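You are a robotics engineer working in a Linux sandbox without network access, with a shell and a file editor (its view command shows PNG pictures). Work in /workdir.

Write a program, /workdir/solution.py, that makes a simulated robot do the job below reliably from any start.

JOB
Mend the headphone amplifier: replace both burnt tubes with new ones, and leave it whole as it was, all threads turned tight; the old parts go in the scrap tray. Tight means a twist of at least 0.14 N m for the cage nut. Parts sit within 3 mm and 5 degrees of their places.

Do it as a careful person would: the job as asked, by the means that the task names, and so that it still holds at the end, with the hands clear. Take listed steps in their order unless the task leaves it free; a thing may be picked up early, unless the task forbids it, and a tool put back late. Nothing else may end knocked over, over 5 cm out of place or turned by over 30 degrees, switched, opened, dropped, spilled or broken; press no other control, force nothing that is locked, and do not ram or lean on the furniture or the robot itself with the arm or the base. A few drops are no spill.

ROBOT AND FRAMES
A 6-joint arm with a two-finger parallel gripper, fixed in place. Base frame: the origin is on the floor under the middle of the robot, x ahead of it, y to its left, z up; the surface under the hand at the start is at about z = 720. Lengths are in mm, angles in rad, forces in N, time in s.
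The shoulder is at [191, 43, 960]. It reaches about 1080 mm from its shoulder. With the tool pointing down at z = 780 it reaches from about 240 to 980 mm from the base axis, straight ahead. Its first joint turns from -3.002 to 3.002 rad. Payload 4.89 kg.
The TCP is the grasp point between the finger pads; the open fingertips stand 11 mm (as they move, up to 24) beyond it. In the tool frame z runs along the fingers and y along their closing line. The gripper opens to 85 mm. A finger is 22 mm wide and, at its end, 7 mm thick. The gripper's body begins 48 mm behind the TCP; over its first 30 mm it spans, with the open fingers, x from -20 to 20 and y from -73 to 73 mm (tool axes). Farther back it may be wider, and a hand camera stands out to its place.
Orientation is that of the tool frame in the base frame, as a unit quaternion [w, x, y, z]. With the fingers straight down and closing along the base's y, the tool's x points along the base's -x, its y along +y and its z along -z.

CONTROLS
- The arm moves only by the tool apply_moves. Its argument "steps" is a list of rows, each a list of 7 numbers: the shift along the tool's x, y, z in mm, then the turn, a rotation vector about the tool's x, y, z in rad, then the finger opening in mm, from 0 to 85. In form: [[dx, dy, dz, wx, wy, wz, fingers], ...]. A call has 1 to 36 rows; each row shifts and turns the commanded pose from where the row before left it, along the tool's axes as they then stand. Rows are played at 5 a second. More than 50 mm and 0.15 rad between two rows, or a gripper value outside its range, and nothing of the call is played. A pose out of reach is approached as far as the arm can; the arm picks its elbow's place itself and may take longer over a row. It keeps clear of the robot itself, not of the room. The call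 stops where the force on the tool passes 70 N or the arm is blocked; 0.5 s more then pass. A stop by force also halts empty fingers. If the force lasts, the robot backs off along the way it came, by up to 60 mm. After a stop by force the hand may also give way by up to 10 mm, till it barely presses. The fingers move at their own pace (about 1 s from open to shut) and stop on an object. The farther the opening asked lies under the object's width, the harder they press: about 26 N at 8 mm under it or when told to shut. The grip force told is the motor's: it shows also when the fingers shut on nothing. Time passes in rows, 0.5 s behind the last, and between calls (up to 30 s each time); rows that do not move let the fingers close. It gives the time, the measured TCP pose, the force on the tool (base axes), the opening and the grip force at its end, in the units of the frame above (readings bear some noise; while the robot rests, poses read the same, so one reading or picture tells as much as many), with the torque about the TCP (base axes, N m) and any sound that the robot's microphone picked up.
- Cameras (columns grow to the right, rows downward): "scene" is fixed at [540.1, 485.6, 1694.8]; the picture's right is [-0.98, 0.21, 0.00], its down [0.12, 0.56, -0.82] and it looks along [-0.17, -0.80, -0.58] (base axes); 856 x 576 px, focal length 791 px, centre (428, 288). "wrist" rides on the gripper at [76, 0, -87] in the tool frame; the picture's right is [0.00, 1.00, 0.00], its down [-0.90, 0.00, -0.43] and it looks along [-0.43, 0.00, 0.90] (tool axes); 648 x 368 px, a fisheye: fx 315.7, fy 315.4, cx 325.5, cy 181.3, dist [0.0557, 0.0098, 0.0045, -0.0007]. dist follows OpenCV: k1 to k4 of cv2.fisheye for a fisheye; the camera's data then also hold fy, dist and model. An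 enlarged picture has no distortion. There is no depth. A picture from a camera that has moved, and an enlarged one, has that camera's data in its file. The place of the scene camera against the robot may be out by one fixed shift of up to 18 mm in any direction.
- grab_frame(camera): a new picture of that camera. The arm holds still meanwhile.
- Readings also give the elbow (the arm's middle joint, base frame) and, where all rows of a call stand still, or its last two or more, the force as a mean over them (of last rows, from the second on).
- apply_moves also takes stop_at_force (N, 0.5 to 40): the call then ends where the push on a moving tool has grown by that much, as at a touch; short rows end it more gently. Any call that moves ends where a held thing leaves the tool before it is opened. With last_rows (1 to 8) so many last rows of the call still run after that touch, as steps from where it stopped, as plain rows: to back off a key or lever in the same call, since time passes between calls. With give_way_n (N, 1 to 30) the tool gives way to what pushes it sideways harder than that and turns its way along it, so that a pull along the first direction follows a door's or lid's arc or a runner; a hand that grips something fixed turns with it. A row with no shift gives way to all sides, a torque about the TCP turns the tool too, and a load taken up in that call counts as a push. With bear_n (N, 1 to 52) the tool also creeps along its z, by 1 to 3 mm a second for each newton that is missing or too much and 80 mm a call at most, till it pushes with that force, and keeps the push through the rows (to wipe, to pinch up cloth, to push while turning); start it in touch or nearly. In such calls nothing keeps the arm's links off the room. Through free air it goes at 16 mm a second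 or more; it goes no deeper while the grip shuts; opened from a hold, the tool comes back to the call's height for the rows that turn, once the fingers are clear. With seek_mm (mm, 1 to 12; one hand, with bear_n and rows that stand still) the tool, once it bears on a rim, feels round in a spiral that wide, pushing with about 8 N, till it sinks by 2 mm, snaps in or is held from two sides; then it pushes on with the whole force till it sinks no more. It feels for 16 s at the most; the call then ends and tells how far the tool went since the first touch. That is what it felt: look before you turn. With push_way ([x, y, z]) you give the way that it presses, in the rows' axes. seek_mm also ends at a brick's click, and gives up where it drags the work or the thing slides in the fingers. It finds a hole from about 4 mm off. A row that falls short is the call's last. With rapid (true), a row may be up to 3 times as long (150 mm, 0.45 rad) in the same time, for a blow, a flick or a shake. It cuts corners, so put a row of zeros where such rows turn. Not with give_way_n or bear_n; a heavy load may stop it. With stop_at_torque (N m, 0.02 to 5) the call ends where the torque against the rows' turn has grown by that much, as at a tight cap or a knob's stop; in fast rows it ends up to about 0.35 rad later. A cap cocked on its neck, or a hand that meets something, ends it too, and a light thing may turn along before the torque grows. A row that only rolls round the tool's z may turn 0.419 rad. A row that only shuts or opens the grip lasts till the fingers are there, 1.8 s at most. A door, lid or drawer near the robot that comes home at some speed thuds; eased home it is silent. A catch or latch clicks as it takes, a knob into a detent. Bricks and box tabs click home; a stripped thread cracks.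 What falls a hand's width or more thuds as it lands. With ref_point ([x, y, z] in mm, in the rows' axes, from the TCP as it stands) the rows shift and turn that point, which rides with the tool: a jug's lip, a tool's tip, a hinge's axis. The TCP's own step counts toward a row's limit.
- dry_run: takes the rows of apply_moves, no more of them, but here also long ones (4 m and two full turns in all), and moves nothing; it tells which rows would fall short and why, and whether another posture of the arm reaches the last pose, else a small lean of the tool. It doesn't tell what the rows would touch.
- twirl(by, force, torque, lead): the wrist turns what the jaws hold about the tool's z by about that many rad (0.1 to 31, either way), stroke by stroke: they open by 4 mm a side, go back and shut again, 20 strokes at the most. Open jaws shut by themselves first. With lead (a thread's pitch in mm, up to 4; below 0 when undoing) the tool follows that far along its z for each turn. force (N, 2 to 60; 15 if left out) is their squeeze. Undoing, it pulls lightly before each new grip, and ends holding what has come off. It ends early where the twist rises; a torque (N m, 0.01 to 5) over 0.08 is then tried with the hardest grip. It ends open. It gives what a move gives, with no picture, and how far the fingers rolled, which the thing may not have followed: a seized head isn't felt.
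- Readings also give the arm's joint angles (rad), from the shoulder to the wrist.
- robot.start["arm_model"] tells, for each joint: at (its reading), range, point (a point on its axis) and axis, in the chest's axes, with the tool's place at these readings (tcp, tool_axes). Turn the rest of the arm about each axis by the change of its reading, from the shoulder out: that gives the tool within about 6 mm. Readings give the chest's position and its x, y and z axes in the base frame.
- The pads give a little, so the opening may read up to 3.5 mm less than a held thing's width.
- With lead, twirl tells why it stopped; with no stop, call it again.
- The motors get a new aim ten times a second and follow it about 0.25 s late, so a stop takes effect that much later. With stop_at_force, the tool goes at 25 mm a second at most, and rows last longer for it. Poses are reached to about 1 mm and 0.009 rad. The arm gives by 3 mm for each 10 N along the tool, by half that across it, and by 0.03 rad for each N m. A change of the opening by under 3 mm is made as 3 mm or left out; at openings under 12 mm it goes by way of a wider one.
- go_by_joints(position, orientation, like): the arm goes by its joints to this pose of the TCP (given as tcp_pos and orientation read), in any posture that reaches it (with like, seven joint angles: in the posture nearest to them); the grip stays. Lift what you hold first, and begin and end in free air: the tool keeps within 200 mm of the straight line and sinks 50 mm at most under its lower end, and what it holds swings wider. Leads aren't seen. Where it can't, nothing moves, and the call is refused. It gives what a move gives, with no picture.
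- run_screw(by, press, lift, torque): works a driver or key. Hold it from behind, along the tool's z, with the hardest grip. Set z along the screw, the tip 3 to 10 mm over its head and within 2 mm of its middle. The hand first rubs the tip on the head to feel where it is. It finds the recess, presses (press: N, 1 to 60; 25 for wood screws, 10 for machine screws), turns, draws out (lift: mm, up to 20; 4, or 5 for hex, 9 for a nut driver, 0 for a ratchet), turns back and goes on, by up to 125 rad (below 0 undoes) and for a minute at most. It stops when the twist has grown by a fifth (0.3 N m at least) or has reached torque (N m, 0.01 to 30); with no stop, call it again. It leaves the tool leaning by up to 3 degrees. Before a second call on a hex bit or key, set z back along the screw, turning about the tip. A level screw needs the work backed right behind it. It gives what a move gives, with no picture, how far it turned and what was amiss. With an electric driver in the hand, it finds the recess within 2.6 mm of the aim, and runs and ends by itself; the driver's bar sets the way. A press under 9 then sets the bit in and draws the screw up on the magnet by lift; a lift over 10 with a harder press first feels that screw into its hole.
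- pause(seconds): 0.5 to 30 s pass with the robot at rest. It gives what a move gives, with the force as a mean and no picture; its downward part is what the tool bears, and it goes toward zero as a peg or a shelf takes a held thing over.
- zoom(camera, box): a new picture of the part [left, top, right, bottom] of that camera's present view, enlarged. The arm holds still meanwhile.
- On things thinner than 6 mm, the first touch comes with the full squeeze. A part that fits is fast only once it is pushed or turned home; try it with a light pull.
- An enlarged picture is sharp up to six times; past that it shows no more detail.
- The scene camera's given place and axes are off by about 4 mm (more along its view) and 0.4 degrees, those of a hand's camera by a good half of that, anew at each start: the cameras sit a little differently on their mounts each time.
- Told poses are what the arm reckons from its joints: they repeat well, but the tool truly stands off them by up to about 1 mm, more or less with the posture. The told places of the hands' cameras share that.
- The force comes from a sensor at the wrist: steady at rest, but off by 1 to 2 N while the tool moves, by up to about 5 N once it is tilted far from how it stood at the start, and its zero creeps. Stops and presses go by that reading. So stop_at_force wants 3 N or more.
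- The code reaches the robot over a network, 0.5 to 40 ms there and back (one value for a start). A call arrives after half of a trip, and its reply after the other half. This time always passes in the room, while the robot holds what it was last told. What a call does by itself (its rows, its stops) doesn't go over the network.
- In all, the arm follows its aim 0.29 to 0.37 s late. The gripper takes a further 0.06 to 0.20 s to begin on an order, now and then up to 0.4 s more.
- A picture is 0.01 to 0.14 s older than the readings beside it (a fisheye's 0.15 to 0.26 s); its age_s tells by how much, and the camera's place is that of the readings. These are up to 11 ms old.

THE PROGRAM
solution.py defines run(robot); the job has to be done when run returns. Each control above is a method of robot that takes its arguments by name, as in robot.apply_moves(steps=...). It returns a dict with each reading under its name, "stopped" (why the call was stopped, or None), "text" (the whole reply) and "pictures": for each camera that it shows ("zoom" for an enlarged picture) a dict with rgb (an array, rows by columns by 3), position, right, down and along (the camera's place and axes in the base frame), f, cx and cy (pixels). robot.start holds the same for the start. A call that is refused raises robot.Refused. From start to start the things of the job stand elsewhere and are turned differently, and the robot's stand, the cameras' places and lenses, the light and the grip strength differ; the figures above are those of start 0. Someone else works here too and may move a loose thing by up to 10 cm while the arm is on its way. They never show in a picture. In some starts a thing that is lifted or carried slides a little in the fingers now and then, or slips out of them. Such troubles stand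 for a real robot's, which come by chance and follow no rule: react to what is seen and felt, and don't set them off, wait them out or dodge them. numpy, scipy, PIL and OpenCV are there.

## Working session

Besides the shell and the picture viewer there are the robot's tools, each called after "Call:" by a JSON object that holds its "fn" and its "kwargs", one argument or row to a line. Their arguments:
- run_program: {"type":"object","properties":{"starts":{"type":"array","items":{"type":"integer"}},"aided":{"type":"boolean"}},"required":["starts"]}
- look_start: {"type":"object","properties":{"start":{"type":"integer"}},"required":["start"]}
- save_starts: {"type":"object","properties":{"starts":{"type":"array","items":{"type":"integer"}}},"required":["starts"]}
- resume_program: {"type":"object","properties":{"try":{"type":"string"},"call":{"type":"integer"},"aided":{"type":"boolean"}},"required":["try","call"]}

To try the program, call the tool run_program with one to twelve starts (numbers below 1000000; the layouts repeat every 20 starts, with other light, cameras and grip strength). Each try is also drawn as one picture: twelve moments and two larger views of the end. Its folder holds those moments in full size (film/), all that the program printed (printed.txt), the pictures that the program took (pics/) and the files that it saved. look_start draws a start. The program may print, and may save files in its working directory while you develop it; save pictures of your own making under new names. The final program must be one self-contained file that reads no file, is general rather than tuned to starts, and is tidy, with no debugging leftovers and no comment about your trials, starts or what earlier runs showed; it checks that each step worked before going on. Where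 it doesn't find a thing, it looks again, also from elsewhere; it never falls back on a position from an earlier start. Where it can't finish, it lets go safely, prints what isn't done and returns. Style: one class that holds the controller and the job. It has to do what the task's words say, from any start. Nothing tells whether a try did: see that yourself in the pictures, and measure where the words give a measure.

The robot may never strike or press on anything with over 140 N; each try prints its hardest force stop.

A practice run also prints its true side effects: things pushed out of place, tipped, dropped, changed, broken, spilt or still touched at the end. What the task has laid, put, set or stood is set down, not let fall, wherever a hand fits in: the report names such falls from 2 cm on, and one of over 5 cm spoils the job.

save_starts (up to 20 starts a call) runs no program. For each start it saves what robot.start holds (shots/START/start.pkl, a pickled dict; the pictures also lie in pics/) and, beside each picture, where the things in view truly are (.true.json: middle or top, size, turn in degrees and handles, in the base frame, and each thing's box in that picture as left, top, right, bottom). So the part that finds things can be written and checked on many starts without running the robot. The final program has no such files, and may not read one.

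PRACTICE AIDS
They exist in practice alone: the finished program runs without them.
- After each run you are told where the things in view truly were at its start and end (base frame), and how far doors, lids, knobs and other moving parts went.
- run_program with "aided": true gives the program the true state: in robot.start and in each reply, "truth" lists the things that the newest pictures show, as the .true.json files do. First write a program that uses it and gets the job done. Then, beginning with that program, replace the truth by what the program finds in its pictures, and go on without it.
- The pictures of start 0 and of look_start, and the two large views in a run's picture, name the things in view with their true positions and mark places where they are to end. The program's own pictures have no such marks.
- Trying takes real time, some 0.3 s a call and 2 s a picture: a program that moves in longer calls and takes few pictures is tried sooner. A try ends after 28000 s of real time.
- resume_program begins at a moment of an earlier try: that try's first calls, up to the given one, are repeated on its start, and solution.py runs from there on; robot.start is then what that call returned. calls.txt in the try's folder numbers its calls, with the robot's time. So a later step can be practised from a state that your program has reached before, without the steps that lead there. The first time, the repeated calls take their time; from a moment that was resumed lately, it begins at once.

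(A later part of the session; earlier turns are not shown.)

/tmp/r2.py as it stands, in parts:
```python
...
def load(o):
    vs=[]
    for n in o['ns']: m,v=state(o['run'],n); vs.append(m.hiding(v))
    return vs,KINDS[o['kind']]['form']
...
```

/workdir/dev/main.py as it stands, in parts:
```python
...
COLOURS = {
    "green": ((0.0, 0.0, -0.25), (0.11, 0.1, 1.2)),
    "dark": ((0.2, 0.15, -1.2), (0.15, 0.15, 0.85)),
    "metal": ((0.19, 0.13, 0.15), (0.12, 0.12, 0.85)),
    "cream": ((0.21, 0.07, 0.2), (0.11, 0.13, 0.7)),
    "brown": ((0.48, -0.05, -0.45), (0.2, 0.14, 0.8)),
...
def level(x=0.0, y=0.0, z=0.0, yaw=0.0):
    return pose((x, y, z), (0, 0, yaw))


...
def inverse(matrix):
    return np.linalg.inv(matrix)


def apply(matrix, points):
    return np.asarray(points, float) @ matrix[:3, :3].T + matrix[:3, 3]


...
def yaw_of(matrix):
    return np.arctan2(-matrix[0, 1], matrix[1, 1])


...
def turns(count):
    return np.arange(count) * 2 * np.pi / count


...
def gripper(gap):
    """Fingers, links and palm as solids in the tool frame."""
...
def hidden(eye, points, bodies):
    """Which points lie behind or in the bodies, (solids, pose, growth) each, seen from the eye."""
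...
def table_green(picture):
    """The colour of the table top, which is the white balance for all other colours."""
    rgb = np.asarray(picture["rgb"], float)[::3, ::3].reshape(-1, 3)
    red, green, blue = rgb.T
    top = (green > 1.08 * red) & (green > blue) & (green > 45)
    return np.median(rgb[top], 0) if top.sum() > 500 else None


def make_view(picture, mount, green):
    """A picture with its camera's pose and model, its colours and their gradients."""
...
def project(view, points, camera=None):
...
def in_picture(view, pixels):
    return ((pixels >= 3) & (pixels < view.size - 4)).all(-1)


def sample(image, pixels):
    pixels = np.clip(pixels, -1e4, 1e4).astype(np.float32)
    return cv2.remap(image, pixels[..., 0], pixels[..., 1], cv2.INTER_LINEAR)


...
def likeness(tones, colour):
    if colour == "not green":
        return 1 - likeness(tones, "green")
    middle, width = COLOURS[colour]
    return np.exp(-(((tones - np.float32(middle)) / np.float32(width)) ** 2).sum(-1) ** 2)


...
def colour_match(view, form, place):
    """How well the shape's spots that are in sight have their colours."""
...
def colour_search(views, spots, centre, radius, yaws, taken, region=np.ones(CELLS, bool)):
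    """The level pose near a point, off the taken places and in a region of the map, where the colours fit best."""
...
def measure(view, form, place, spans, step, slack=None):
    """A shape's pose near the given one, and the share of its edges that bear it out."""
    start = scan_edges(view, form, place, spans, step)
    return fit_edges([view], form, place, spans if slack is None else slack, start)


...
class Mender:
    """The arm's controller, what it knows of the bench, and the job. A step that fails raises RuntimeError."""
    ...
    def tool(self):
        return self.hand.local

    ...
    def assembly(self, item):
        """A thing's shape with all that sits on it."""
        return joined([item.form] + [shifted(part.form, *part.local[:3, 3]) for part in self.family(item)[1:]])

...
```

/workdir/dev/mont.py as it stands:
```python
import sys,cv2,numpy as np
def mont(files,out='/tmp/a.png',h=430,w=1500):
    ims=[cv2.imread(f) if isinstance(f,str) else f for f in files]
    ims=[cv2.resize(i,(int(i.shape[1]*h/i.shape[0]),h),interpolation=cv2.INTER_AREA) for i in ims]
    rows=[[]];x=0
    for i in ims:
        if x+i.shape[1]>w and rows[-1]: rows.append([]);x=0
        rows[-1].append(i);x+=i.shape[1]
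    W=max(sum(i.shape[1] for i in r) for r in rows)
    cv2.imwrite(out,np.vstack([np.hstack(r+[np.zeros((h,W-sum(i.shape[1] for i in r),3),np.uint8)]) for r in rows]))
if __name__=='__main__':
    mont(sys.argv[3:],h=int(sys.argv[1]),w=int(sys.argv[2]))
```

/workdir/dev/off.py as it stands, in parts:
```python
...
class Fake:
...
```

Call:
{"fn": "run_program", "kwargs": {
  "starts": [64,65,66,67,68,69,70,71,72,73,74,75]
}}

```text
start 64: the program ran to its end; ended at 64 s after 34 calls; force stops 0; side effects: none; picture: runs/025_start64/film.png
truly, at the start (base frame, mm): headphone amplifier middle [334.0, 454.0, 802.0], turned -49.0 degrees; tube retainer middle [308.0, 431.0, 848.0], turned -49.0 degrees; tube cage middle [308.0, 431.0, 833.0], turned -49.0 degrees; new tube middle [732.0, 290.0, 770.0], turned -29.0 degrees; new tube middle [764.0, 348.0, 770.0], turned -29.0 degrees; cage nut middle [243.0, 506.0, 885.0], turned -49.0 degrees; cage nut middle [374.0, 357.0, 885.0], turned -49.0 degrees; burnt tube middle [287.0, 455.0, 807.0], turned -49.0 degrees; burnt tube middle [330.0, 407.0, 807.0], turned -49.0 degrees; scrap tray top [346.0, 737.0, 724.0], turned -25.0 degrees; tube stand middle [748.0, 319.0, 730.0], turned -29.0 degrees; amplifier leaflet middle [750.0, 598.0, 853.0], turned -48.0 degrees
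truly, at the end (base frame, mm): headphone amplifier middle [334.0, 454.0, 802.0], turned -49.0 degrees; tube retainer middle [308.0, 431.0, 848.0], turned -49.0 degrees; tube cage middle [308.0, 431.0, 833.0], turned -49.0 degrees; new tube middle [732.0, 290.0, 770.0], turned -29.0 degrees; new tube middle [764.0, 348.0, 770.0], turned -29.0 degrees; cage nut middle [243.0, 506.0, 885.0], turned -49.0 degrees; cage nut middle [374.0, 357.0, 885.0], turned -49.0 degrees; burnt tube middle [287.0, 455.0, 807.0], turned -49.0 degrees; burnt tube middle [330.0, 407.0, 807.0], turned -49.0 degrees; scrap tray top [346.0, 737.0, 724.0], turned -25.0 degrees
Trying again: the amplifier was not found.
Stopped: the scrap tray was not found. Not done: take off a cage nut, take off a cage nut, take off the cage, take off a cap, take off a cap, take off the retainer, scrap a burnt tube, scrap a burnt tube, fit a new tube, fit a new tube, refit the retainer, refit a cap, refit a cap, refit the cage, tighten a cage nut, tighten a cage nut.

start 65: the program ran to its end; ended at 888 s after 479 calls; force stops 0; side effects: none; picture: runs/025_start65/film.png
truly, at the start (base frame, mm): headphone amplifier middle [500.0, -543.0, 802.0], turned -100.0 degrees; tube retainer middle [467.0, -537.0, 848.0], turned -100.0 degrees; tube cage middle [467.0, -537.0, 833.0], turned -100.0 degrees; new tube middle [341.0, -781.0, 770.0], turned -131.0 degrees; new tube middle [390.0, -824.0, 770.0], turned -131.0 degrees; cage nut middle [485.0, -440.0, 885.0], turned -100.0 degrees; cage nut middle [449.0, -635.0, 885.0], turned -100.0 degrees; burnt tube middle [473.0, -506.0, 807.0], turned -100.0 degrees; burnt tube middle [461.0, -569.0, 807.0], turned -100.0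 degrees; scrap tray top [779.0, -380.0, 724.0], turned -137.0 degrees; tour t-shirt middle [765.0, -182.0, 757.0], its own corners (two of the hem, then the upper outer ends) [[699.0, -235.0, 722.0], [751.0, -157.0, 722.0], [849.0, -242.0, 721.0], [672.0, -170.0, 721.0]], the middle of its top edge [876.0, -168.0, 727.0], 17% lying open
truly, at the end (base frame, mm): headphone amplifier middle [500.0, -543.0, 802.0], turned -101.0 degrees; tube retainer middle [467.0, -538.0, 848.0], turned -101.0 degrees; tube cage middle [467.0, -537.0, 833.0], turned -101.0 degrees; new tube middle [473.0, -505.0, 807.0], turned -146.0 degrees; new tube middle [461.0, -568.0, 807.0], turned -175.0 degrees; cage nut middle [485.0, -440.0, 885.0], turned 33.0 degrees; cage nut middle [449.0, -634.0, 885.0], turned 86.0 degrees; burnt tube middle [803.0, -406.0, 764.0], turned -77.0 degrees; burnt tube middle [757.0, -354.0, 764.0], turned -17.0 degrees; scrap tray top [779.0, -380.0, 724.0], turned -137.0 degrees; tube stand middle [366.0, -803.0, 730.0], turned -131.0 degrees; amplifier leaflet middle [701.0, -772.0, 853.0], turned -137.0 degrees
Done. The cage nuts took 0.38 and 0.28 N m.

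start 66: the program ran to its end; ended at 840 s after 452 calls; force stops 0; side effects: none; picture: runs/025_start66/film.png
truly, at the start (base frame, mm): headphone amplifier middle [613.0, 39.0, 802.0], turned -125.0 degrees; tube retainer middle [585.0, 59.0, 848.0], turned -125.0 degrees; tube cage middle [585.0, 59.0, 833.0], turned -125.0 degrees; new tube middle [761.0, -257.0, 770.0], turned -96.0 degrees; new tube middle [826.0, -264.0, 770.0], turned -96.0 degrees; cage nut middle [641.0, 140.0, 885.0], turned -125.0 degrees; cage nut middle [528.0, -23.0, 885.0], turned -125.0 degrees; burnt tube middle [603.0, 85.0, 807.0], turned -125.0 degrees; burnt tube middle [566.0, 32.0, 807.0], turned -125.0 degrees; scrap tray top [825.0, 329.0, 724.0], turned -66.0 degrees
truly, at the end (base frame, mm): headphone amplifier middle [612.0, 39.0, 802.0], turned -125.0 degrees; tube retainer middle [585.0, 58.0, 848.0], turned -125.0 degrees; tube cage middle [584.0, 59.0, 833.0], turned -125.0 degrees; new tube middle [566.0, 33.0, 807.0], turned -65.0 degrees; new tube middle [603.0, 85.0, 807.0], turned -50.0 degrees; cage nut middle [641.0, 140.0, 885.0], turned -67.0 degrees; cage nut middle [528.0, -23.0, 885.0], turned 175.0 degrees; burnt tube middle [857.0, 342.0, 764.0], turned -97.0 degrees; burnt tube middle [794.0, 313.0, 764.0], turned -126.0 degrees; scrap tray top [825.0, 329.0, 724.0], turned -66.0 degrees
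Done. The cage nuts took 0.26 and 0.30 N m.

start 67: the program ran to its end; ended at 866 s after 465 calls; force stops 0; side effects: none; picture: runs/025_start67/film.png
truly, at the start (base frame, mm): headphone amplifier middle [578.0, 222.0, 802.0], turned -91.0 degrees; tube retainer middle [544.0, 223.0, 848.0], turned -91.0 degrees; tube cage middle [544.0, 223.0, 833.0], turned -91.0 degrees; new tube middle [765.0, 115.0, 770.0], turned -48.0 degrees; new tube middle [814.0, 159.0, 770.0], turned -48.0 degrees; cage nut middle [545.0, 322.0, 885.0], turned -91.0 degrees; cage nut middle [542.0, 124.0, 885.0], turned -91.0 degrees; burnt tube middle [544.0, 255.0, 807.0], turned -91.0 degrees; burnt tube middle [543.0, 191.0, 807.0], turned -91.0 degrees; scrap tray top [376.0, 572.0, 724.0], turned -67.0 degrees; scrap tray middle [376.0, 572.0, 734.0], turned -67.0 degrees; tour t-shirt middle [147.0, 518.0, 757.0], its own corners (two of the hem, then the upper outer ends) [[200.0, 452.0, 722.0], [122.0, 504.0, 722.0], [207.0, 601.0, 721.0], [135.0, 424.0, 721.0]], the middle of its top edge [133.0, 628.0, 727.0], 17% lying open
truly, at the end (base frame, mm): headphone amplifier middle [577.0, 222.0, 802.0], turned -91.0 degrees; tube cage middle [544.0, 223.0, 833.0], turned -91.0 degrees; new tube middle [544.0, 255.0, 807.0], turned -1.0 degrees; new tube middle [543.0, 191.0, 807.0], turned 179.0 degrees; cage nut middle [545.0, 322.0, 885.0], turned 107.0 degrees; cage nut middle [542.0, 124.0, 885.0], turned -114.0 degrees; burnt tube middle [410.0, 584.0, 764.0], turned -67.0 degrees; burnt tube middle [347.0, 557.0, 764.0], turned -7.0 degrees; scrap tray top [376.0, 572.0, 724.0], turned -67.0 degrees; tube stand middle [790.0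, 137.0, 730.0], turned -48.0 degrees; amplifier leaflet middle [736.0, 444.0, 853.0], turned -44.0 degrees; folded tour t-shirt middle [829.0, -78.0, 772.0], turned -45.0 degrees
Done. The cage nuts took 0.28 and 0.29 N m.

start 68: the program ran to its end; ended at 845 s after 460 calls; force stops 0; side effects: none; picture: runs/025_start68/film.png
truly, at the start (base frame, mm): headphone amplifier middle [646.0, -102.0, 802.0], turned -87.0 degrees; tube cage middle [612.0, -103.0, 833.0], turned -87.0 degrees; new tube middle [791.0, -301.0, 770.0], turned -86.0 degrees; new tube middle [857.0, -297.0, 770.0], turned -86.0 degrees; cage nut middle [607.0, -4.0, 885.0], turned -87.0 degrees; cage nut middle [617.0, -202.0, 885.0], turned -87.0 degrees; burnt tube middle [611.0, -71.0, 807.0], turned -87.0 degrees; burnt tube middle [614.0, -135.0, 807.0], turned -87.0 degrees; scrap tray top [887.0, 286.0, 724.0], turned -111.0 degrees
truly, at the end (base frame, mm): headphone amplifier middle [646.0, -102.0, 802.0], turned -87.0 degrees; tube cage middle [612.0, -103.0, 833.0], turned -87.0 degrees; new tube middle [610.0, -71.0, 807.0], turned -27.0 degrees; new tube middle [614.0, -135.0, 807.0], turned -12.0 degrees; cage nut middle [607.0, -5.0, 885.0], turned -102.0 degrees; cage nut middle [617.0, -202.0, 885.0], turned 108.0 degrees; burnt tube middle [855.0, 298.0, 764.0], turned -51.0 degrees; burnt tube middle [915.0, 256.0, 764.0], turned -22.0 degrees; scrap tray top [887.0, 286.0, 724.0], turned -111.0 degrees; tube stand middle [824.0, -299.0, 730.0], turned -86.0 degrees; folded tour t-shirt middle [731.0, -491.0, 772.0], turned -90.0 degrees; folded tour t-shirt middle [727.0, -489.0, 751.0], turned -89.0 degrees; folded tour t-shirt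 middle [727.0, -495.0, 730.0], turned -91.0 degrees
Done. The cage nuts took 0.24 and 0.29 N m.

start 69: the program ran to its end; ended at 889 s after 470 calls; force stops 0; side effects: none; picture: runs/025_start69/film.png
truly, at the start (base frame, mm): headphone amplifier middle [655.0, 285.0, 802.0], turned -27.0 degrees; tube cage middle [640.0, 255.0, 833.0], turned -27.0 degrees; new tube middle [697.0, 38.0, 770.0], turned -92.0 degrees; new tube middle [763.0, 35.0, 770.0], turned -92.0 degrees; cage nut middle [552.0, 300.0, 885.0], turned -27.0 degrees; cage nut middle [728.0, 210.0, 885.0], turned -27.0 degrees; burnt tube middle [612.0, 269.0, 807.0], turned -27.0 degrees; burnt tube middle [669.0, 240.0, 807.0], turned -27.0 degrees; scrap tray top [788.0, 604.0, 724.0], turned -112.0 degrees
truly, at the end (base frame, mm): headphone amplifier middle [655.0, 285.0, 802.0], turned -27.0 degrees; tube cage middle [640.0, 254.0, 833.0], turned -27.0 degrees; new tube middle [611.0, 269.0, 807.0], turned -88.0 degrees; new tube middle [668.0, 240.0, 807.0], turned -87.0 degrees; cage nut middle [551.0, 299.0, 885.0], turned -8.0 degrees; cage nut middle [728.0, 210.0, 885.0], turned 143.0 degrees; burnt tube middle [755.0, 613.0, 764.0], turned -53.0 degrees; burnt tube middle [827.0, 565.0, 764.0], turned -22.0 degrees; scrap tray top [788.0, 604.0, 724.0], turned -112.0 degrees; amplifier leaflet middle [933.0, 234.0, 853.0], turned -93.0 degrees; tube stand middle [730.0, 37.0, 730.0], turned -92.0 degrees
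Done. The cage nuts took 0.29 and 0.26 N m.

start 70: the program ran to its end; ended at 868 s after 459 calls; force stops 0; side effects: none; picture: runs/025_start70/film.png
truly, at the start (base frame, mm): headphone amplifier middle [508.0, 599.0, 802.0], turned -41.0 degrees; tube retainer middle [486.0, 573.0, 848.0], turned -41.0 degrees; tube cage middle [486.0, 573.0, 833.0], turned -41.0 degrees; new tube middle [712.0, 411.0, 770.0], turned -35.0 degrees; new tube middle [750.0, 466.0, 770.0], turned -35.0 degrees; cage nut middle [411.0, 638.0, 885.0], turned -41.0 degrees; cage nut middle [561.0, 508.0, 885.0], turned -41.0 degrees; burnt tube middle [461.0, 594.0, 807.0], turned -41.0 degrees; burnt tube middle [510.0, 552.0, 807.0], turned -41.0 degrees; scrap tray top [338.0, 896.0, 724.0], turned -54.0 degrees
truly, at the end (base frame, mm): headphone amplifier middle [508.0, 599.0, 802.0], turned -41.0 degrees; tube cage middle [486.0, 573.0, 833.0], turned -41.0 degrees; new tube middle [461.0, 594.0, 807.0], turned 4.0 degrees; new tube middle [510.0, 552.0, 807.0], turned -26.0 degrees; cage nut middle [411.0, 638.0, 885.0], turned 161.0 degrees; cage nut middle [561.0, 508.0, 885.0], turned -81.0 degrees; burnt tube middle [311.0, 874.0, 764.0], turned -24.0 degrees; burnt tube middle [378.0, 901.0, 764.0], turned 36.0 degrees; scrap tray top [338.0, 896.0, 724.0], turned -54.0 degrees; tube stand middle [731.0, 438.0, 730.0], turned -35.0 degrees; amplifier leaflet middle [704.0, 778.0, 853.0], turned -42.0 degrees
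Done. The cage nuts took 0.26 and 0.26 N m.

start 71: the program ran to its end; ended at 873 s after 452 calls; force stops 0; side effects: none; picture: runs/025_start71/film.png
truly, at the start (base frame, mm): headphone amplifier middle [831.0, -93.0, 802.0], turned -126.0 degrees; tube retainer middle [803.0, -73.0, 848.0], turned -126.0 degrees; tube cage middle [803.0, -73.0, 833.0], turned -126.0 degrees; new tube middle [849.0, -299.0, 770.0], turned -86.0 degrees; new tube middle [915.0, -294.0, 770.0], turned -86.0 degrees; retainer cap middle [762.0, -130.0, 860.0], turned -126.0 degrees; cage nut middle [861.0, 7.0, 885.0], turned -126.0 degrees; cage nut middle [745.0, -153.0, 885.0], turned -126.0 degrees; burnt tube middle [822.0, -47.0, 807.0], turned -126.0 degrees; burnt tube middle [784.0, -99.0, 807.0], turned -126.0 degrees; scrap tray top [919.0, 240.0, 724.0], turned -83.0 degrees; tour t-shirt middle [720.0, 412.0, 757.0], its own corners (two of the hem, then the upper outer ends) [[710.0, 328.0, 722.0], [693.0, 420.0, 722.0], [821.0, 429.0, 721.0], [645.0, 355.0, 721.0]], the middle of its top edge [789.0, 500.0, 727.0], 17% lying open
truly, at the end (base frame, mm): headphone amplifier middle [830.0, -93.0, 802.0], turned -126.0 degrees; tube retainer middle [803.0, -73.0, 848.0], turned -126.0 degrees; tube cage middle [804.0, -73.0, 833.0], turned -126.0 degrees; new tube middle [822.0, -47.0, 807.0], turned -6.0 degrees; new tube middle [784.0, -99.0, 807.0], turned 130.0 degrees; retainer cap middle [762.0, -130.0, 860.0], turned -125.0 degrees; cage nut middle [861.0, 7.0, 885.0], turned 179.0 degrees; cage nut middle [745.0, -153.0, 885.0], turned -2.0 degrees; burnt tube middle [883.0, 235.0, 764.0], turned -113.0 degrees;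 burnt tube middle [951.0, 245.0, 764.0], turned 7.0 degrees; scrap tray top [919.0, 240.0, 724.0], turned -83.0 degrees; tube stand middle [882.0, -296.0, 730.0], turned -86.0 degrees; amplifier leaflet middle [1107.0, -93.0, 853.0], turned -88.0 degrees; folded tour t-shirt middle [781.0, -491.0, 772.0], turned -90.0 degrees
Done. The cage nuts took 0.22 and 0.27 N m.

start 72: the program ran to its end; ended at 881 s after 468 calls; force stops 0; side effects: none; picture: runs/025_start72/film.png
truly, at the start (base frame, mm): headphone amplifier middle [455.0, 381.0, 802.0], turned -47.0 degrees; tube cage middle [430.0, 358.0, 833.0], turned -47.0 degrees; new tube middle [645.0, 422.0, 770.0], turned -40.0 degrees; new tube middle [688.0, 472.0, 770.0], turned -40.0 degrees; cage nut middle [362.0, 430.0, 885.0], turned -47.0 degrees; cage nut middle [498.0, 286.0, 885.0], turned -47.0 degrees; burnt tube middle [408.0, 381.0, 807.0], turned -47.0 degrees; scrap tray top [292.0, 856.0, 724.0], turned -31.0 degrees
truly, at the end (base frame, mm): headphone amplifier middle [455.0, 381.0, 802.0], turned -47.0 degrees; tube cage middle [429.0, 359.0, 833.0], turned -47.0 degrees; new tube middle [452.0, 335.0, 807.0], turned -32.0 degrees; cage nut middle [362.0, 430.0, 885.0], turned 160.0 degrees; cage nut middle [498.0, 286.0, 885.0], turned -147.0 degrees; burnt tube middle [276.0, 825.0, 764.0], turned -1.0 degrees; burnt tube middle [328.0, 876.0, 764.0], turned -121.0 degrees; scrap tray top [292.0, 856.0, 724.0], turned -31.0 degrees; folded tour t-shirt middle [723.0, 240.0, 772.0], turned -45.0 degrees; folded tour t-shirt middle [719.0, 239.0, 751.0], turned -44.0 degrees; folded tour t-shirt middle [723.0, 235.0, 730.0], turned -46.0 degrees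; tube stand middle [667.0, 447.0, 730.0], turned -40.0 degrees
Done. The cage nuts took 0.25 and 0.26 N m.

start 73: the program ran to its end; ended at 58 s after 28 calls; force stops 0; side effects: none; picture: runs/025_start73/film.png
truly, at the start (base frame, mm): headphone amplifier middle [459.0, -408.0, 802.0], turned -168.0 degrees; tube retainer middle [452.0, -375.0, 848.0], turned -168.0 degrees; tube cage middle [452.0, -375.0, 833.0], turned -168.0 degrees; new tube middle [344.0, -721.0, 770.0], turned -128.0 degrees; new tube middle [396.0, -761.0, 770.0], turned -128.0 degrees; cage nut middle [548.0, -353.0, 885.0], turned -168.0 degrees; cage nut middle [355.0, -396.0, 885.0], turned -168.0 degrees; burnt tube middle [483.0, -368.0, 807.0], turned -168.0 degrees; burnt tube middle [420.0, -382.0, 807.0], turned -168.0 degrees; scrap tray top [773.0, -327.0, 724.0], turned -134.0 degrees
truly, at the end (base frame, mm): headphone amplifier middle [459.0, -408.0, 802.0], turned -168.0 degrees; tube retainer middle [452.0, -375.0, 848.0], turned -168.0 degrees; tube cage middle [452.0, -375.0, 833.0], turned -168.0 degrees; new tube middle [344.0, -721.0, 770.0], turned -128.0 degrees; new tube middle [396.0, -761.0, 770.0], turned -128.0 degrees; cage nut middle [548.0, -353.0, 885.0], turned -168.0 degrees; cage nut middle [355.0, -396.0, 885.0], turned -168.0 degrees; burnt tube middle [483.0, -368.0, 807.0], turned -168.0 degrees; burnt tube middle [420.0, -382.0, 807.0], turned -168.0 degrees
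Trying again: the amplifier was not found.
Stopped: the amplifier was not found. Not done: take off a cage nut, take off a cage nut, take off the cage, take off a cap, take off a cap, take off the retainer, scrap a burnt tube, scrap a burnt tube, fit a new tube, fit a new tube, refit the retainer, refit a cap, refit a cap, refit the cage, tighten a cage nut, tighten a cage nut.

start 74: the program ran to its end; ended at 837 s after 450 calls; force stops 0; side effects: none; picture: runs/025_start74/film.png
truly, at the start (base frame, mm): headphone amplifier middle [509.0, 474.0, 802.0], turned -74.0 degrees; tube retainer middle [477.0, 464.0, 848.0], turned -74.0 degrees; tube cage middle [477.0, 464.0, 833.0], turned -74.0 degrees; new tube middle [691.0, 310.0, 770.0], turned -47.0 degrees; new tube middle [740.0, 355.0, 770.0], turned -47.0 degrees; cage nut middle [449.0, 559.0, 885.0], turned -74.0 degrees; cage nut middle [504.0, 369.0, 885.0], turned -74.0 degrees; burnt tube middle [468.0, 495.0, 807.0], turned -74.0 degrees; burnt tube middle [486.0, 433.0, 807.0], turned -74.0 degrees; scrap tray top [299.0, 734.0, 724.0], turned -73.0 degrees; folded tour t-shirt middle [758.0, 134.0, 772.0], turned -45.0 degrees; folded tour t-shirt middle [754.0, 132.0, 751.0], turned -44.0 degrees; folded tour t-shirt middle [758.0, 129.0, 730.0], turned -46.0 degrees
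truly, at the end (base frame, mm): headphone amplifier middle [509.0, 473.0, 802.0], turned -74.0 degrees; tube retainer middle [476.0, 465.0, 848.0], turned -74.0 degrees; tube cage middle [476.0, 465.0, 833.0], turned -74.0 degrees; new tube middle [468.0, 495.0, 807.0], turned -29.0 degrees; new tube middle [485.0, 433.0, 807.0], turned 16.0 degrees; cage nut middle [449.0, 559.0, 885.0], turned -24.0 degrees; cage nut middle [504.0, 369.0, 885.0], turned 125.0 degrees; burnt tube middle [264.0, 723.0, 764.0], turned -43.0 degrees; burnt tube middle [332.0, 744.0, 764.0], turned -14.0 degrees; scrap tray top [299.0, 734.0, 724.0], turned -73.0 degrees; tube stand middle [716.0, 332.0, 730.0], turned -47.0 degrees; amplifier leaflet middle [691.0, 654.0, 853.0], turned -45.0 degrees; folded tour t-shirt middle [758.0, 134.0, 772.0], turned -45.0 degrees
Done. The cage nuts took 0.30 and 0.29 N m.

start 75: the program ran to its end; ended at 921 s after 484 calls; force stops 0; side effects: none; picture: runs/025_start75/film.png
truly, at the start (base frame, mm): headphone amplifier middle [452.0, 557.0, 802.0], turned -22.0 degrees; tube retainer middle [439.0, 526.0, 848.0], turned -22.0 degrees; tube cage middle [439.0, 526.0, 833.0], turned -22.0 degrees; new tube middle [654.0, 427.0, 770.0], turned -54.0 degrees; new tube middle [707.0, 466.0, 770.0], turned -54.0 degrees; cage nut middle [347.0, 563.0, 885.0], turned -22.0 degrees; cage nut middle [530.0, 488.0, 885.0], turned -22.0 degrees; burnt tube middle [409.0, 538.0, 807.0], turned -22.0 degrees; burnt tube middle [468.0, 514.0, 807.0], turned -22.0 degrees; scrap tray top [302.0, 865.0, 724.0], turned -56.0 degrees
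truly, at the end (base frame, mm): headphone amplifier middle [452.0, 557.0, 802.0], turned -22.0 degrees; tube retainer middle [438.0, 526.0, 848.0], turned -22.0 degrees; tube cage middle [438.0, 527.0, 833.0], turned -22.0 degrees; new tube middle [409.0, 538.0, 807.0], turned -67.0 degrees; new tube middle [468.0, 514.0, 807.0], turned 52.0 degrees; cage nut middle [347.0, 563.0, 885.0], turned 30.0 degrees; cage nut middle [530.0, 488.0, 885.0], turned 173.0 degrees; burnt tube middle [273.0, 844.0, 764.0], turned 34.0 degrees; burnt tube middle [330.0, 884.0, 764.0], turned 34.0 degrees; scrap tray top [302.0, 865.0, 724.0], turned -56.0 degrees; tube stand middle [681.0, 446.0, 730.0], turned -54.0 degrees; amplifier leaflet middle [629.0, 763.0, 853.0], turned -46.0 degrees; folded tour t-shirt middle [723.0, 240.0, 772.0], turned -45.0 degrees; folded tour t-shirt middle [719.0, 239.0, 751.0], turned -44.0 degrees
Trying again: the cap is not where it should be.
Done. The cage nuts took 0.27 and 0.26 N m.
```

```bash
cd /workdir; cmp solution.py dev/main.py && echo same; for s in 64 73; do ls runs/025_start$s/pics | head -40; cat runs/025_start$s/calls.txt | cut -c1-140; done; cat /tmp/sheet.py
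```

```text
same
000_scene.json
000_scene.png
000_wrist.json
000_wrist.png
003_wrist.json
003_wrist.png
006_wrist.json
006_wrist.png
009_wrist.json
009_wrist.png
012_wrist.json
012_wrist.png
016_wrist.json
016_wrist.png
022_wrist.json
022_wrist.png
024_wrist.json
024_wrist.png
027_wrist.json
027_wrist.png
030_wrist.json
030_wrist.png
033_wrist.json
033_wrist.png
035_wrist.json
035_wrist.png
037_wrist.json
037_wrist.png
039_wrist.json
039_wrist.png
1 2.1 s apply_moves
2 4.4 s apply_moves
3 4.5 s grab_frame
4 8.0 s apply_moves
5 8.1 s grab_frame
6 13.3 s apply_moves
7 13.3 s grab_frame
8 20.1 s apply_moves
9 20.1 s grab_frame
10 28.6 s apply_moves
11 29.5 s apply_moves
12 29.5 s grab_frame
13 30.7 s apply_moves
14 31.6 s apply_moves
15 32.7 s apply_moves
16 34.0 s apply_moves
17 34.0 s grab_frame
18 37.4 s apply_moves
19 37.4 s grab_frame
20 41.3 s apply_moves
21 41.3 s grab_frame
22 47.0 s apply_moves
23 47.0 s grab_frame
24 54.1 s apply_moves
25 54.1 s grab_frame
26 56.5 s apply_moves
27 56.5 s grab_frame
28 57.8 s apply_moves
29 57.8 s grab_frame
30 59.1 s apply_moves
31 59.1 s grab_frame
32 61.0 s apply_moves
33 61.8 s apply_moves
34 63.7 s apply_moves
000_scene.json
000_scene.png
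000_wrist.json
000_wrist.png
003_wrist.json
003_wrist.png
006_wrist.json
006_wrist.png
009_wrist.json
009_wrist.png
012_wrist.json
012_wrist.png
015_wrist.json
015_wrist.png
020_wrist.json
020_wrist.png
023_wrist.json
023_wrist.png
026_wrist.json
026_wrist.png
029_wrist.json
029_wrist.png
033_wrist.json
033_wrist.png
1 1.9 s apply_moves
2 4.8 s apply_moves
3 4.8 s grab_frame
4 8.2 s apply_moves
5 8.2 s grab_frame
6 13.4 s apply_moves
7 13.4 s grab_frame
8 18.4 s apply_moves
9 18.4 s grab_frame
10 25.2 s apply_moves
11 25.2 s grab_frame
12 26.5 s apply_moves
13 27.3 s apply_moves
14 28.4 s apply_moves
15 29.7 s apply_moves
16 29.7 s grab_frame
17 33.0 s apply_moves
18 33.1 s grab_frame
19 38.2 s apply_moves
20 38.2 s grab_frame
21 45.1 s apply_moves
22 45.1 s grab_frame
23 53.3 s apply_moves
24 54.1 s apply_moves
25 54.1 s grab_frame
26 55.3 s apply_moves
27 56.2 s apply_moves
28 58.1 s apply_moves
import sys,cv2,glob,numpy as np
# sheet.py out cols size run:n1,n2 ...
out,cols,size=sys.argv[1],int(sys.argv[2]),int(sys.argv[3]); tiles=[]
for a in sys.argv[4:]:
    run,ns=a.split(':')
    files=sorted(glob.glob(f'/workdir/runs/{run}/pics/*.png'))
    num=lambda f:int(f.split('/')[-1].split('_')[0])
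    sel=[]
    for n in ns.split(','):
        if n.startswith('-'): sel.append(files[int(n)])
        elif '-' in n: lo,hi=map(int,n.split('-')); sel+=[f for f in files if lo<=num(f)<=hi]
        else: sel+=[f for f in files if num(f)==int(n)]
    for f in sel:
        im=cv2.imread(f); h,w=im.shape[:2]; k=size/max(h,w); im=cv2.resize(im,None,fx=k,fy=k,interpolation=cv2.INTER_AREA)
        t=np.zeros((size,size,3),np.uint8); t[:im.shape[0],:im.shape[1]]=im[:size,:size]
        cv2.putText(t,f'{run.split("start")[1]}:{num(f)}',(3,14),0,.5,(0,255,255),1); tiles.append(t)
while len(tiles)%cols: tiles.append(np.zeros_like(tiles[0]))
cv2.imwrite(out,np.vstack([np.hstack(tiles[i:i+cols]) for i in range(0,len(tiles),cols)]))
```

```bash
cd /workdir; python3 - <<'E'
import cv2,glob,numpy as np
for s in (64,73):
    fs=sorted(glob.glob(f'runs/025_start{s}/pics/*_wrist.png'))[:12]; T=[]
    for f in fs:
        im=cv2.resize(cv2.imread(f),(540,307),interpolation=cv2.INTER_AREA); cv2.putText(im,f.split('/')[-1][:3],(4,16),0,.6,(0,255,255),2); T.append(im)
    while len(T)%3: T.append(np.zeros_like(T[0]))
    cv2.imwrite(f'/tmp/s{s}.png',np.vstack([np.hstack(T[i:i+3]) for i in range(0,len(T),3)]))
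E
```

```text
(no output)
```

View /tmp/s64.png

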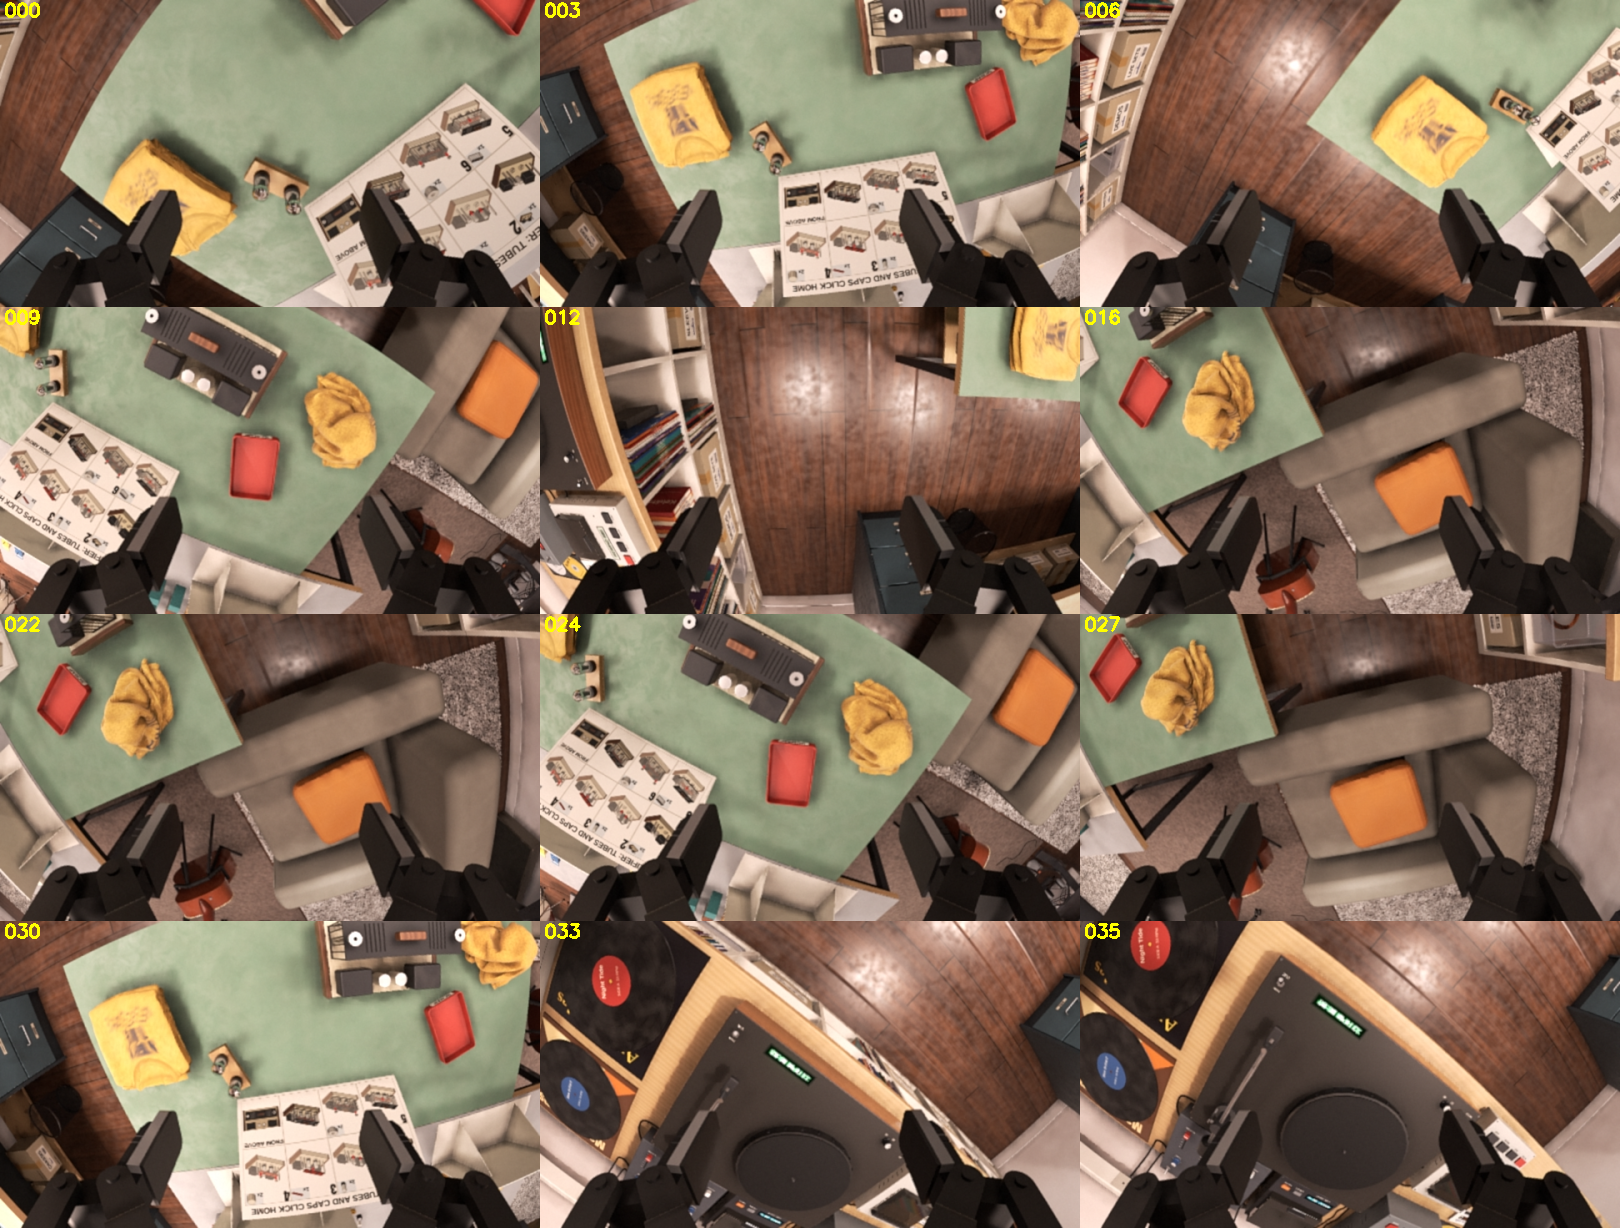

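View /tmp/s73.png

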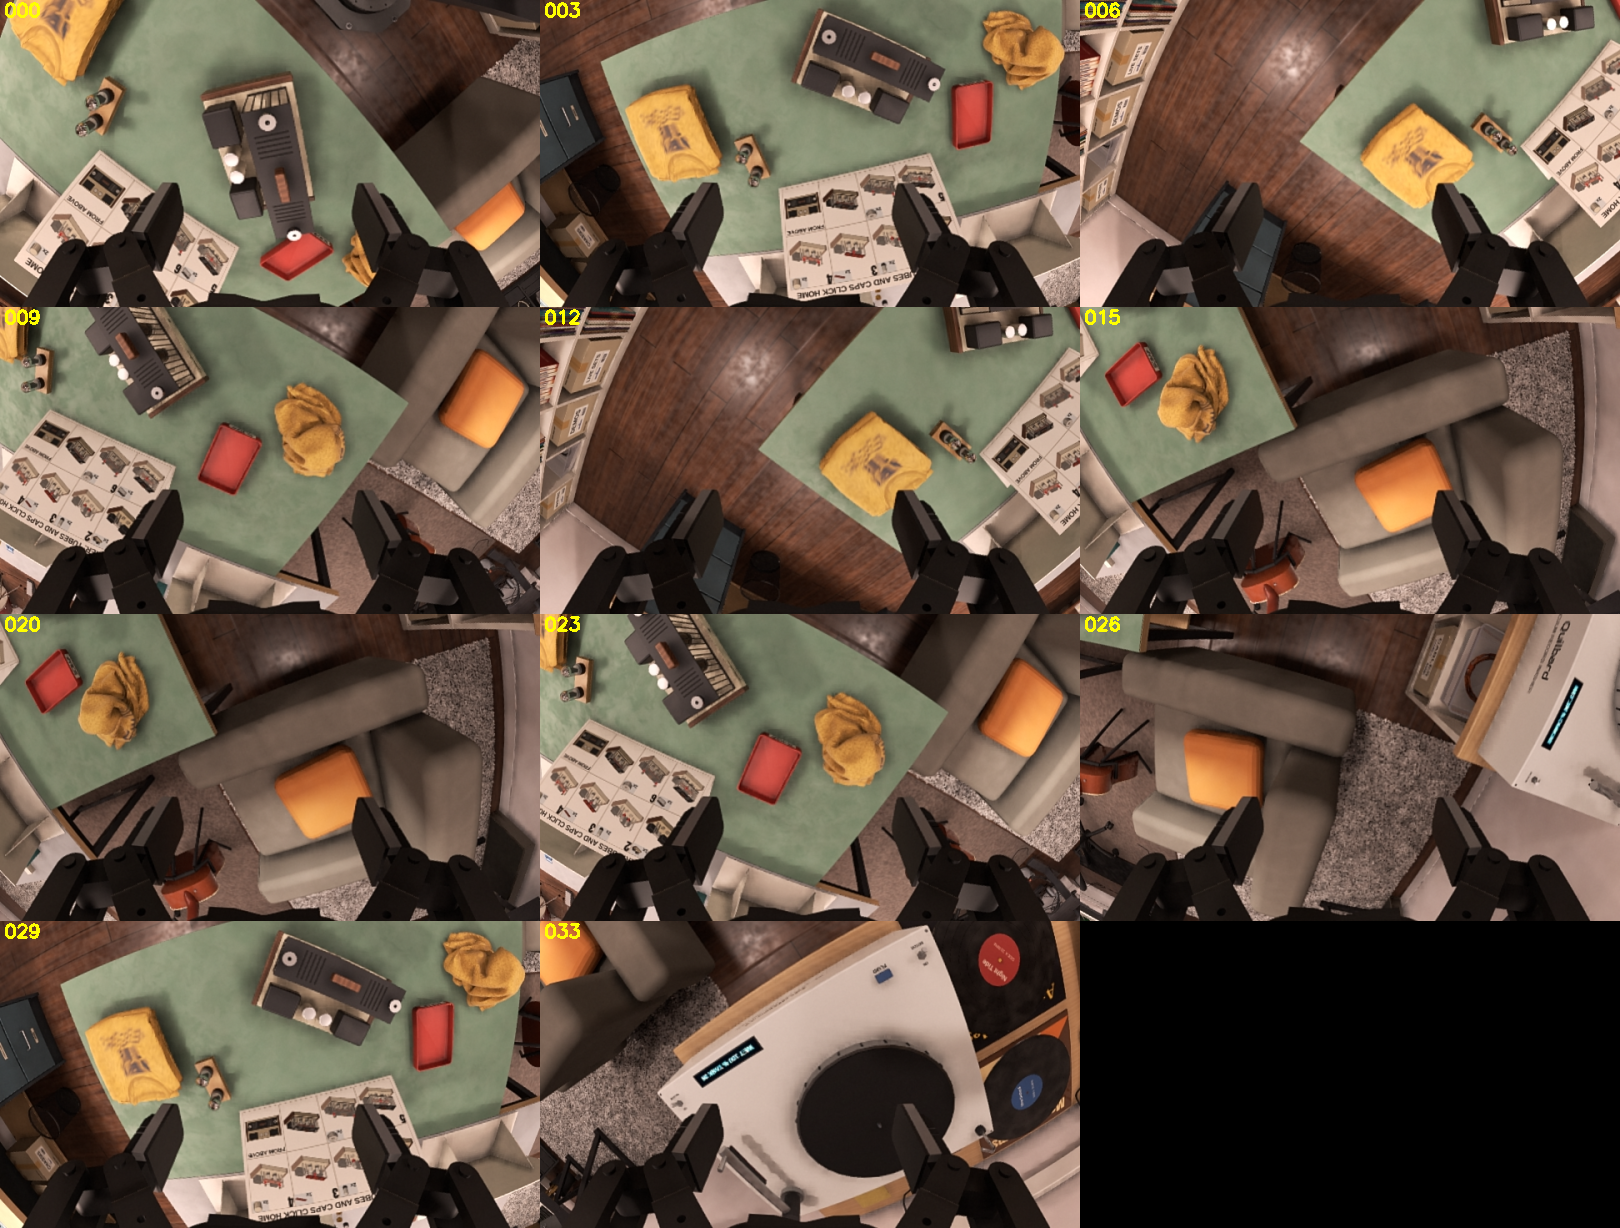

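```bash
cd /workdir; cat runs/025_start73/pics/003_wrist.json; echo; cat > /tmp/sv.py <<'E'
import sys,json,glob,cv2; sys.path.insert(0,'/workdir/dev')
from off import *
import main as V
def pic(f):
    d=json.load(open(f[:-4]+'.json')); d=dict(d.get('camera_data',d)) if 'position' not in d else d; d['rgb']=cv2.imread(f)[:,:,::-1]; return d
def view_of(m,f):
    d=pic(f); 
    if m.green is None: m.green=table_green(d)
    v=make_view(d,m.mount,m.green); T=v.camera@inverse(m.lens.camera); m.hand.local=m.aim=T; v.tool=T; v.hand=[(gripper(85),T,.8)]; v.rgb=d['rgb']; return v
if __name__=='__main__':
  for s,(x,y,yaw) in {64:(308,431,-49),73:(452,-375,-168),72:(430,358,-47),70:(486,573,-41)}.items():
    m=Mender(Fake()); m.lens=make_view(pic(f'/workdir/runs/025_start{s}/pics/000_wrist.png'),np.eye(4),100.); m.lens.camera=Mender(Fake()).lens.camera
    for f in sorted(glob.glob(f'/workdir/runs/025_start{s}/pics/*_wrist.png'))[1:4]:
        v=view_of(m,f); form=m.assembly(m.amplifier); v.bodies=v.hand
        P=level(x,y,720,np.radians(yaw)); pl,sh=measure(v,form,P,[12,12,0,0,0,.1],1.5)
        g=colour_search([v],form.spots,(*m.tool[:2,3],720),520,turns(120),[])
        pts=apply(pl,[q[:3] for q in form.spots]); px=project(v,pts); seen=in_picture(v,px)&~hidden(v.camera[:3,3],pts,[(form.solids,pl,-2.)]+v.bodies); tones=sample(v.tone,px[None])[0]
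        print(s,f[-13:-10],'green',m.green,'share %.2f colour %.2f'%(sh,colour_match(v,form,pl)),'guess',g[:2,3],np.degrees(yaw_of(g)).round())
        for c in COLOURS:
            k=[i for i,q in enumerate(form.spots) if q[3]==c and seen[i]]
            if k: print('     ',c,len(k),np.median(tones[k],0),'%.2f'%np.mean(likeness(tones[k],c)))
E
python3 /tmp/sv.py
```

```text
{"position": [325.9, -406.2, 1315.9], "right": [0.8365, 0.548, 0.0017], "down": [0.4939, -0.755, 0.4311], "along": [0.2375, -0.3598, -0.9022], "f": 315.7, "cx": 325.5, "cy": 181.3, "fy": 315.4, "dist": [0.0557, 0.0098, 0.0045, -0.0007], "model": "fisheye", "age_s": 0.253}Traceback (most recent call last):
  File "/tmp/sv.py", line 14, in <module>
    v=view_of(m,f); form=m.assembly(m.amplifier); v.bodies=v.hand
  File "/tmp/sv.py", line 9, in view_of
    v=make_view(d,m.mount,m.green); T=v.camera@inverse(m.lens.camera); m.hand.local=m.aim=T; v.tool=T; v.hand=[(gripper(85),T,.8)]; v.rgb=d['rgb']; return v
  File "/workdir/dev/main.py", line 370, in make_view
    tone = np.log((cv2.GaussianBlur(rgb, (0, 0), 0.8) + 8) / (green + 8)).astype(np.float32)
                                                              ~~~~~~^~~
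TypeError: unsupported operand type(s) for +: 'NoneType' and 'int'
```

```bash
cd /workdir; python3 - <<'E'
import cv2,glob,numpy as np,sys
sys.path.insert(0,'dev')
from main import table_green
np.set_printoptions(precision=3,suppress=True)
seen=set(); R=[]
for d in sorted(glob.glob('runs/0*_start*')):
    s=int(d.split('start')[1])
    f=d+'/pics/000_wrist.png'
    if s in seen or not glob.glob(f): continue
    seen.add(s); im=cv2.imread(f)[:,:,::-1].astype(float)[::3,::3].reshape(-1,3)
    r,g,b=im.T; k=np.log((g+8)/(r+8)); ok=g>45; top=ok&(k>np.percentile(k[ok],80)); c=np.median(im[top],0)
    R.append((c[1]/c[0],c[1]/c[2],s,c,table_green({'rgb':cv2.imread(f)[:,:,::-1]})))
for r in sorted(R,key=lambda r:r[0]): print('%3d g/r %.3f g/b %.3f'%(r[2],r[0],r[1]),r[3],r[4])
E
```

```text
 73 g/r 1.058 g/b 1.250 [137. 145. 116.] None
 64 g/r 1.065 g/b 1.235 [153. 163. 132.] None
 37 g/r 1.085 g/b 1.261 [129. 140. 111.] [128. 140. 110.]
 75 g/r 1.111 g/b 1.263 [108. 120.  95.] [109. 120.  95.]
 72 g/r 1.114 g/b 1.258 [140. 156. 124.] [139. 155. 123.]
  8 g/r 1.116 g/b 1.262 [121. 135. 107.] [123. 137. 108.]
  9 g/r 1.129 g/b 1.197 [140. 158. 132.] [142. 159. 134.]
 79 g/r 1.133 g/b 1.151 [128. 145. 126.] [131. 147. 128.]
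  6 g/r 1.134 g/b 1.258 [142. 161. 128.] [146. 164. 131.]
 10 g/r 1.143 g/b 1.204 [ 98. 112.  93.] [ 98. 111.  92.]
 69 g/r 1.144 g/b 1.144 [153. 175. 153.] [155. 177. 155.]
 15 g/r 1.150 g/b 1.177 [127. 146. 124.] [132. 150. 128.]
 65 g/r 1.151 g/b 1.258 [106. 122.  97.] [105. 119.  95.]
 39 g/r 1.151 g/b 1.185 [139. 160. 135.] [148. 169. 143.]
 12 g/r 1.152 g/b 1.195 [138. 159. 133.] [145. 166. 138.]
 54 g/r 1.153 g/b 1.197 [137. 158. 132.] [142. 162. 135.]
  3 g/r 1.168 g/b 1.157 [107. 125. 108.] [101. 116. 100.]
 52 g/r 1.168 g/b 1.180 [ 98.  114.5  97. ] [ 99. 114.  97.]
  1 g/r 1.169 g/b 1.211 [118. 138. 114.] [122. 142. 118.]
  7 g/r 1.170 g/b 1.197 [135. 158. 132.] [137. 159. 134.]
  0 g/r 1.171 g/b 1.191 [117. 137. 115.] [117. 136. 114.]
 24 g/r 1.174 g/b 1.225 [144. 169. 138.] [150. 174. 144.]
 55 g/r 1.174 g/b 1.196 [109. 128. 107.] [110. 128. 108.]
 23 g/r 1.175 g/b 1.185 [120. 141. 119.] [123. 145. 122.]
 28 g/r 1.176 g/b 1.167 [131. 154. 132.] [142. 165. 142.]
  5 g/r 1.176 g/b 1.176 [125. 147. 125.] [131. 153. 131.]
 42 g/r 1.176 g/b 1.186 [119. 140. 118.] [122. 143. 121.]
 74 g/r 1.177 g/b 1.224 [130. 153. 125.] [133. 157. 129.]
 13 g/r 1.185 g/b 1.177 [146. 173. 147.] [149. 175. 149.]
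 50 g/r 1.188 g/b 1.241 [117. 139. 112.] [120. 142. 115.]
 44 g/r 1.189 g/b 1.171 [127. 151. 129.] [129. 153. 131.]
 60 g/r 1.190 g/b 1.163 [126. 150. 129.] [129. 152. 132.]
 61 g/r 1.191 g/b 1.191 [115. 137. 115.] [117. 140. 118.]
 18 g/r 1.192 g/b 1.243 [120. 143. 115.] [121. 143. 115.]
 49 g/r 1.194 g/b 1.141 [129. 154. 135.] [133. 158. 139.]
 71 g/r 1.194 g/b 1.183 [108. 129. 109.] [111. 130. 110.]
 58 g/r 1.195 g/b 1.175 [118. 141. 120.] [118. 140. 120.]
 57 g/r 1.195 g/b 1.195 [133. 159. 133.] [136. 161. 135.]
 56 g/r 1.200 g/b 1.160 [115. 138. 119.] [117. 140. 121.]
 70 g/r 1.202 g/b 1.157 [129. 155. 134.] [131. 156. 136.]
 46 g/r 1.203 g/b 1.178 [143. 172. 146.] [148. 178. 150.]
 40 g/r 1.207 g/b 1.186 [116. 140. 118.] [116. 138. 117.]
  2 g/r 1.210 g/b 1.104 [105. 127. 115.] [108. 130. 117.]
 66 g/r 1.210 g/b 1.245 [105. 127. 102.] [108. 130. 105.]
 14 g/r 1.212 g/b 1.200 [104. 126. 105.] [114. 137. 115.]
 67 g/r 1.212 g/b 1.223 [104. 126. 103.] [104. 124. 102.]
 48 g/r 1.213 g/b 1.224 [108. 131. 107.] [110. 133. 109.]
  4 g/r 1.214 g/b 1.164 [117. 142. 122.] [116. 140. 120.]
 99 g/r 1.214 g/b 1.118 [117. 142. 127.] [127. 152. 136.]
 63 g/r 1.219 g/b 1.209 [114. 139. 115.] [112. 136. 112.]
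 27 g/r 1.220 g/b 1.190 [118. 144. 121.] [117. 142. 119.]
 68 g/r 1.220 g/b 1.161 [118. 144. 124.] [121. 146. 127.]
 29 g/r 1.221 g/b 1.146 [122. 149. 130.] [123. 150. 131.]
 51 g/r 1.222 g/b 1.182 [117. 143. 121.] [119. 144. 123.]
 21 g/r 1.223 g/b 1.165 [121. 148. 127.] [122. 147. 127.]
 45 g/r 1.223 g/b 1.200 [103. 126. 105.] [107. 130. 109.]
 62 g/r 1.224 g/b 1.188 [134. 164. 138.] [137. 167. 142.]
 31 g/r 1.233 g/b 1.123 [133. 164. 146.] [139. 169. 151.]
 16 g/r 1.233 g/b 1.147 [120. 148. 129.] [123. 150. 132.]
 47 g/r 1.236 g/b 1.159 [106. 131. 113.] [108. 133. 116.]
 59 g/r 1.243 g/b 1.126 [144. 179. 159.] [159. 196. 174.]
 41 g/r 1.246 g/b 1.131 [114.  142.  125.5] [117. 145. 128.]
 11 g/r 1.247 g/b 1.080 [ 97. 121. 112.] [ 98. 122. 113.]
 26 g/r 1.253 g/b 1.088 [ 99. 124. 114.] [100. 124. 114.]
 25 g/r 1.259 g/b 1.214 [108. 136. 112.] [113. 141. 117.]
 53 g/r 1.265 g/b 1.120 [147. 186. 166.] [148. 186. 165.]
 19 g/r 1.270 g/b 1.114 [100. 127. 114.] [105. 133. 120.]
 43 g/r 1.282 g/b 1.079 [ 85. 109. 101.] [ 82. 103.  95.]
```

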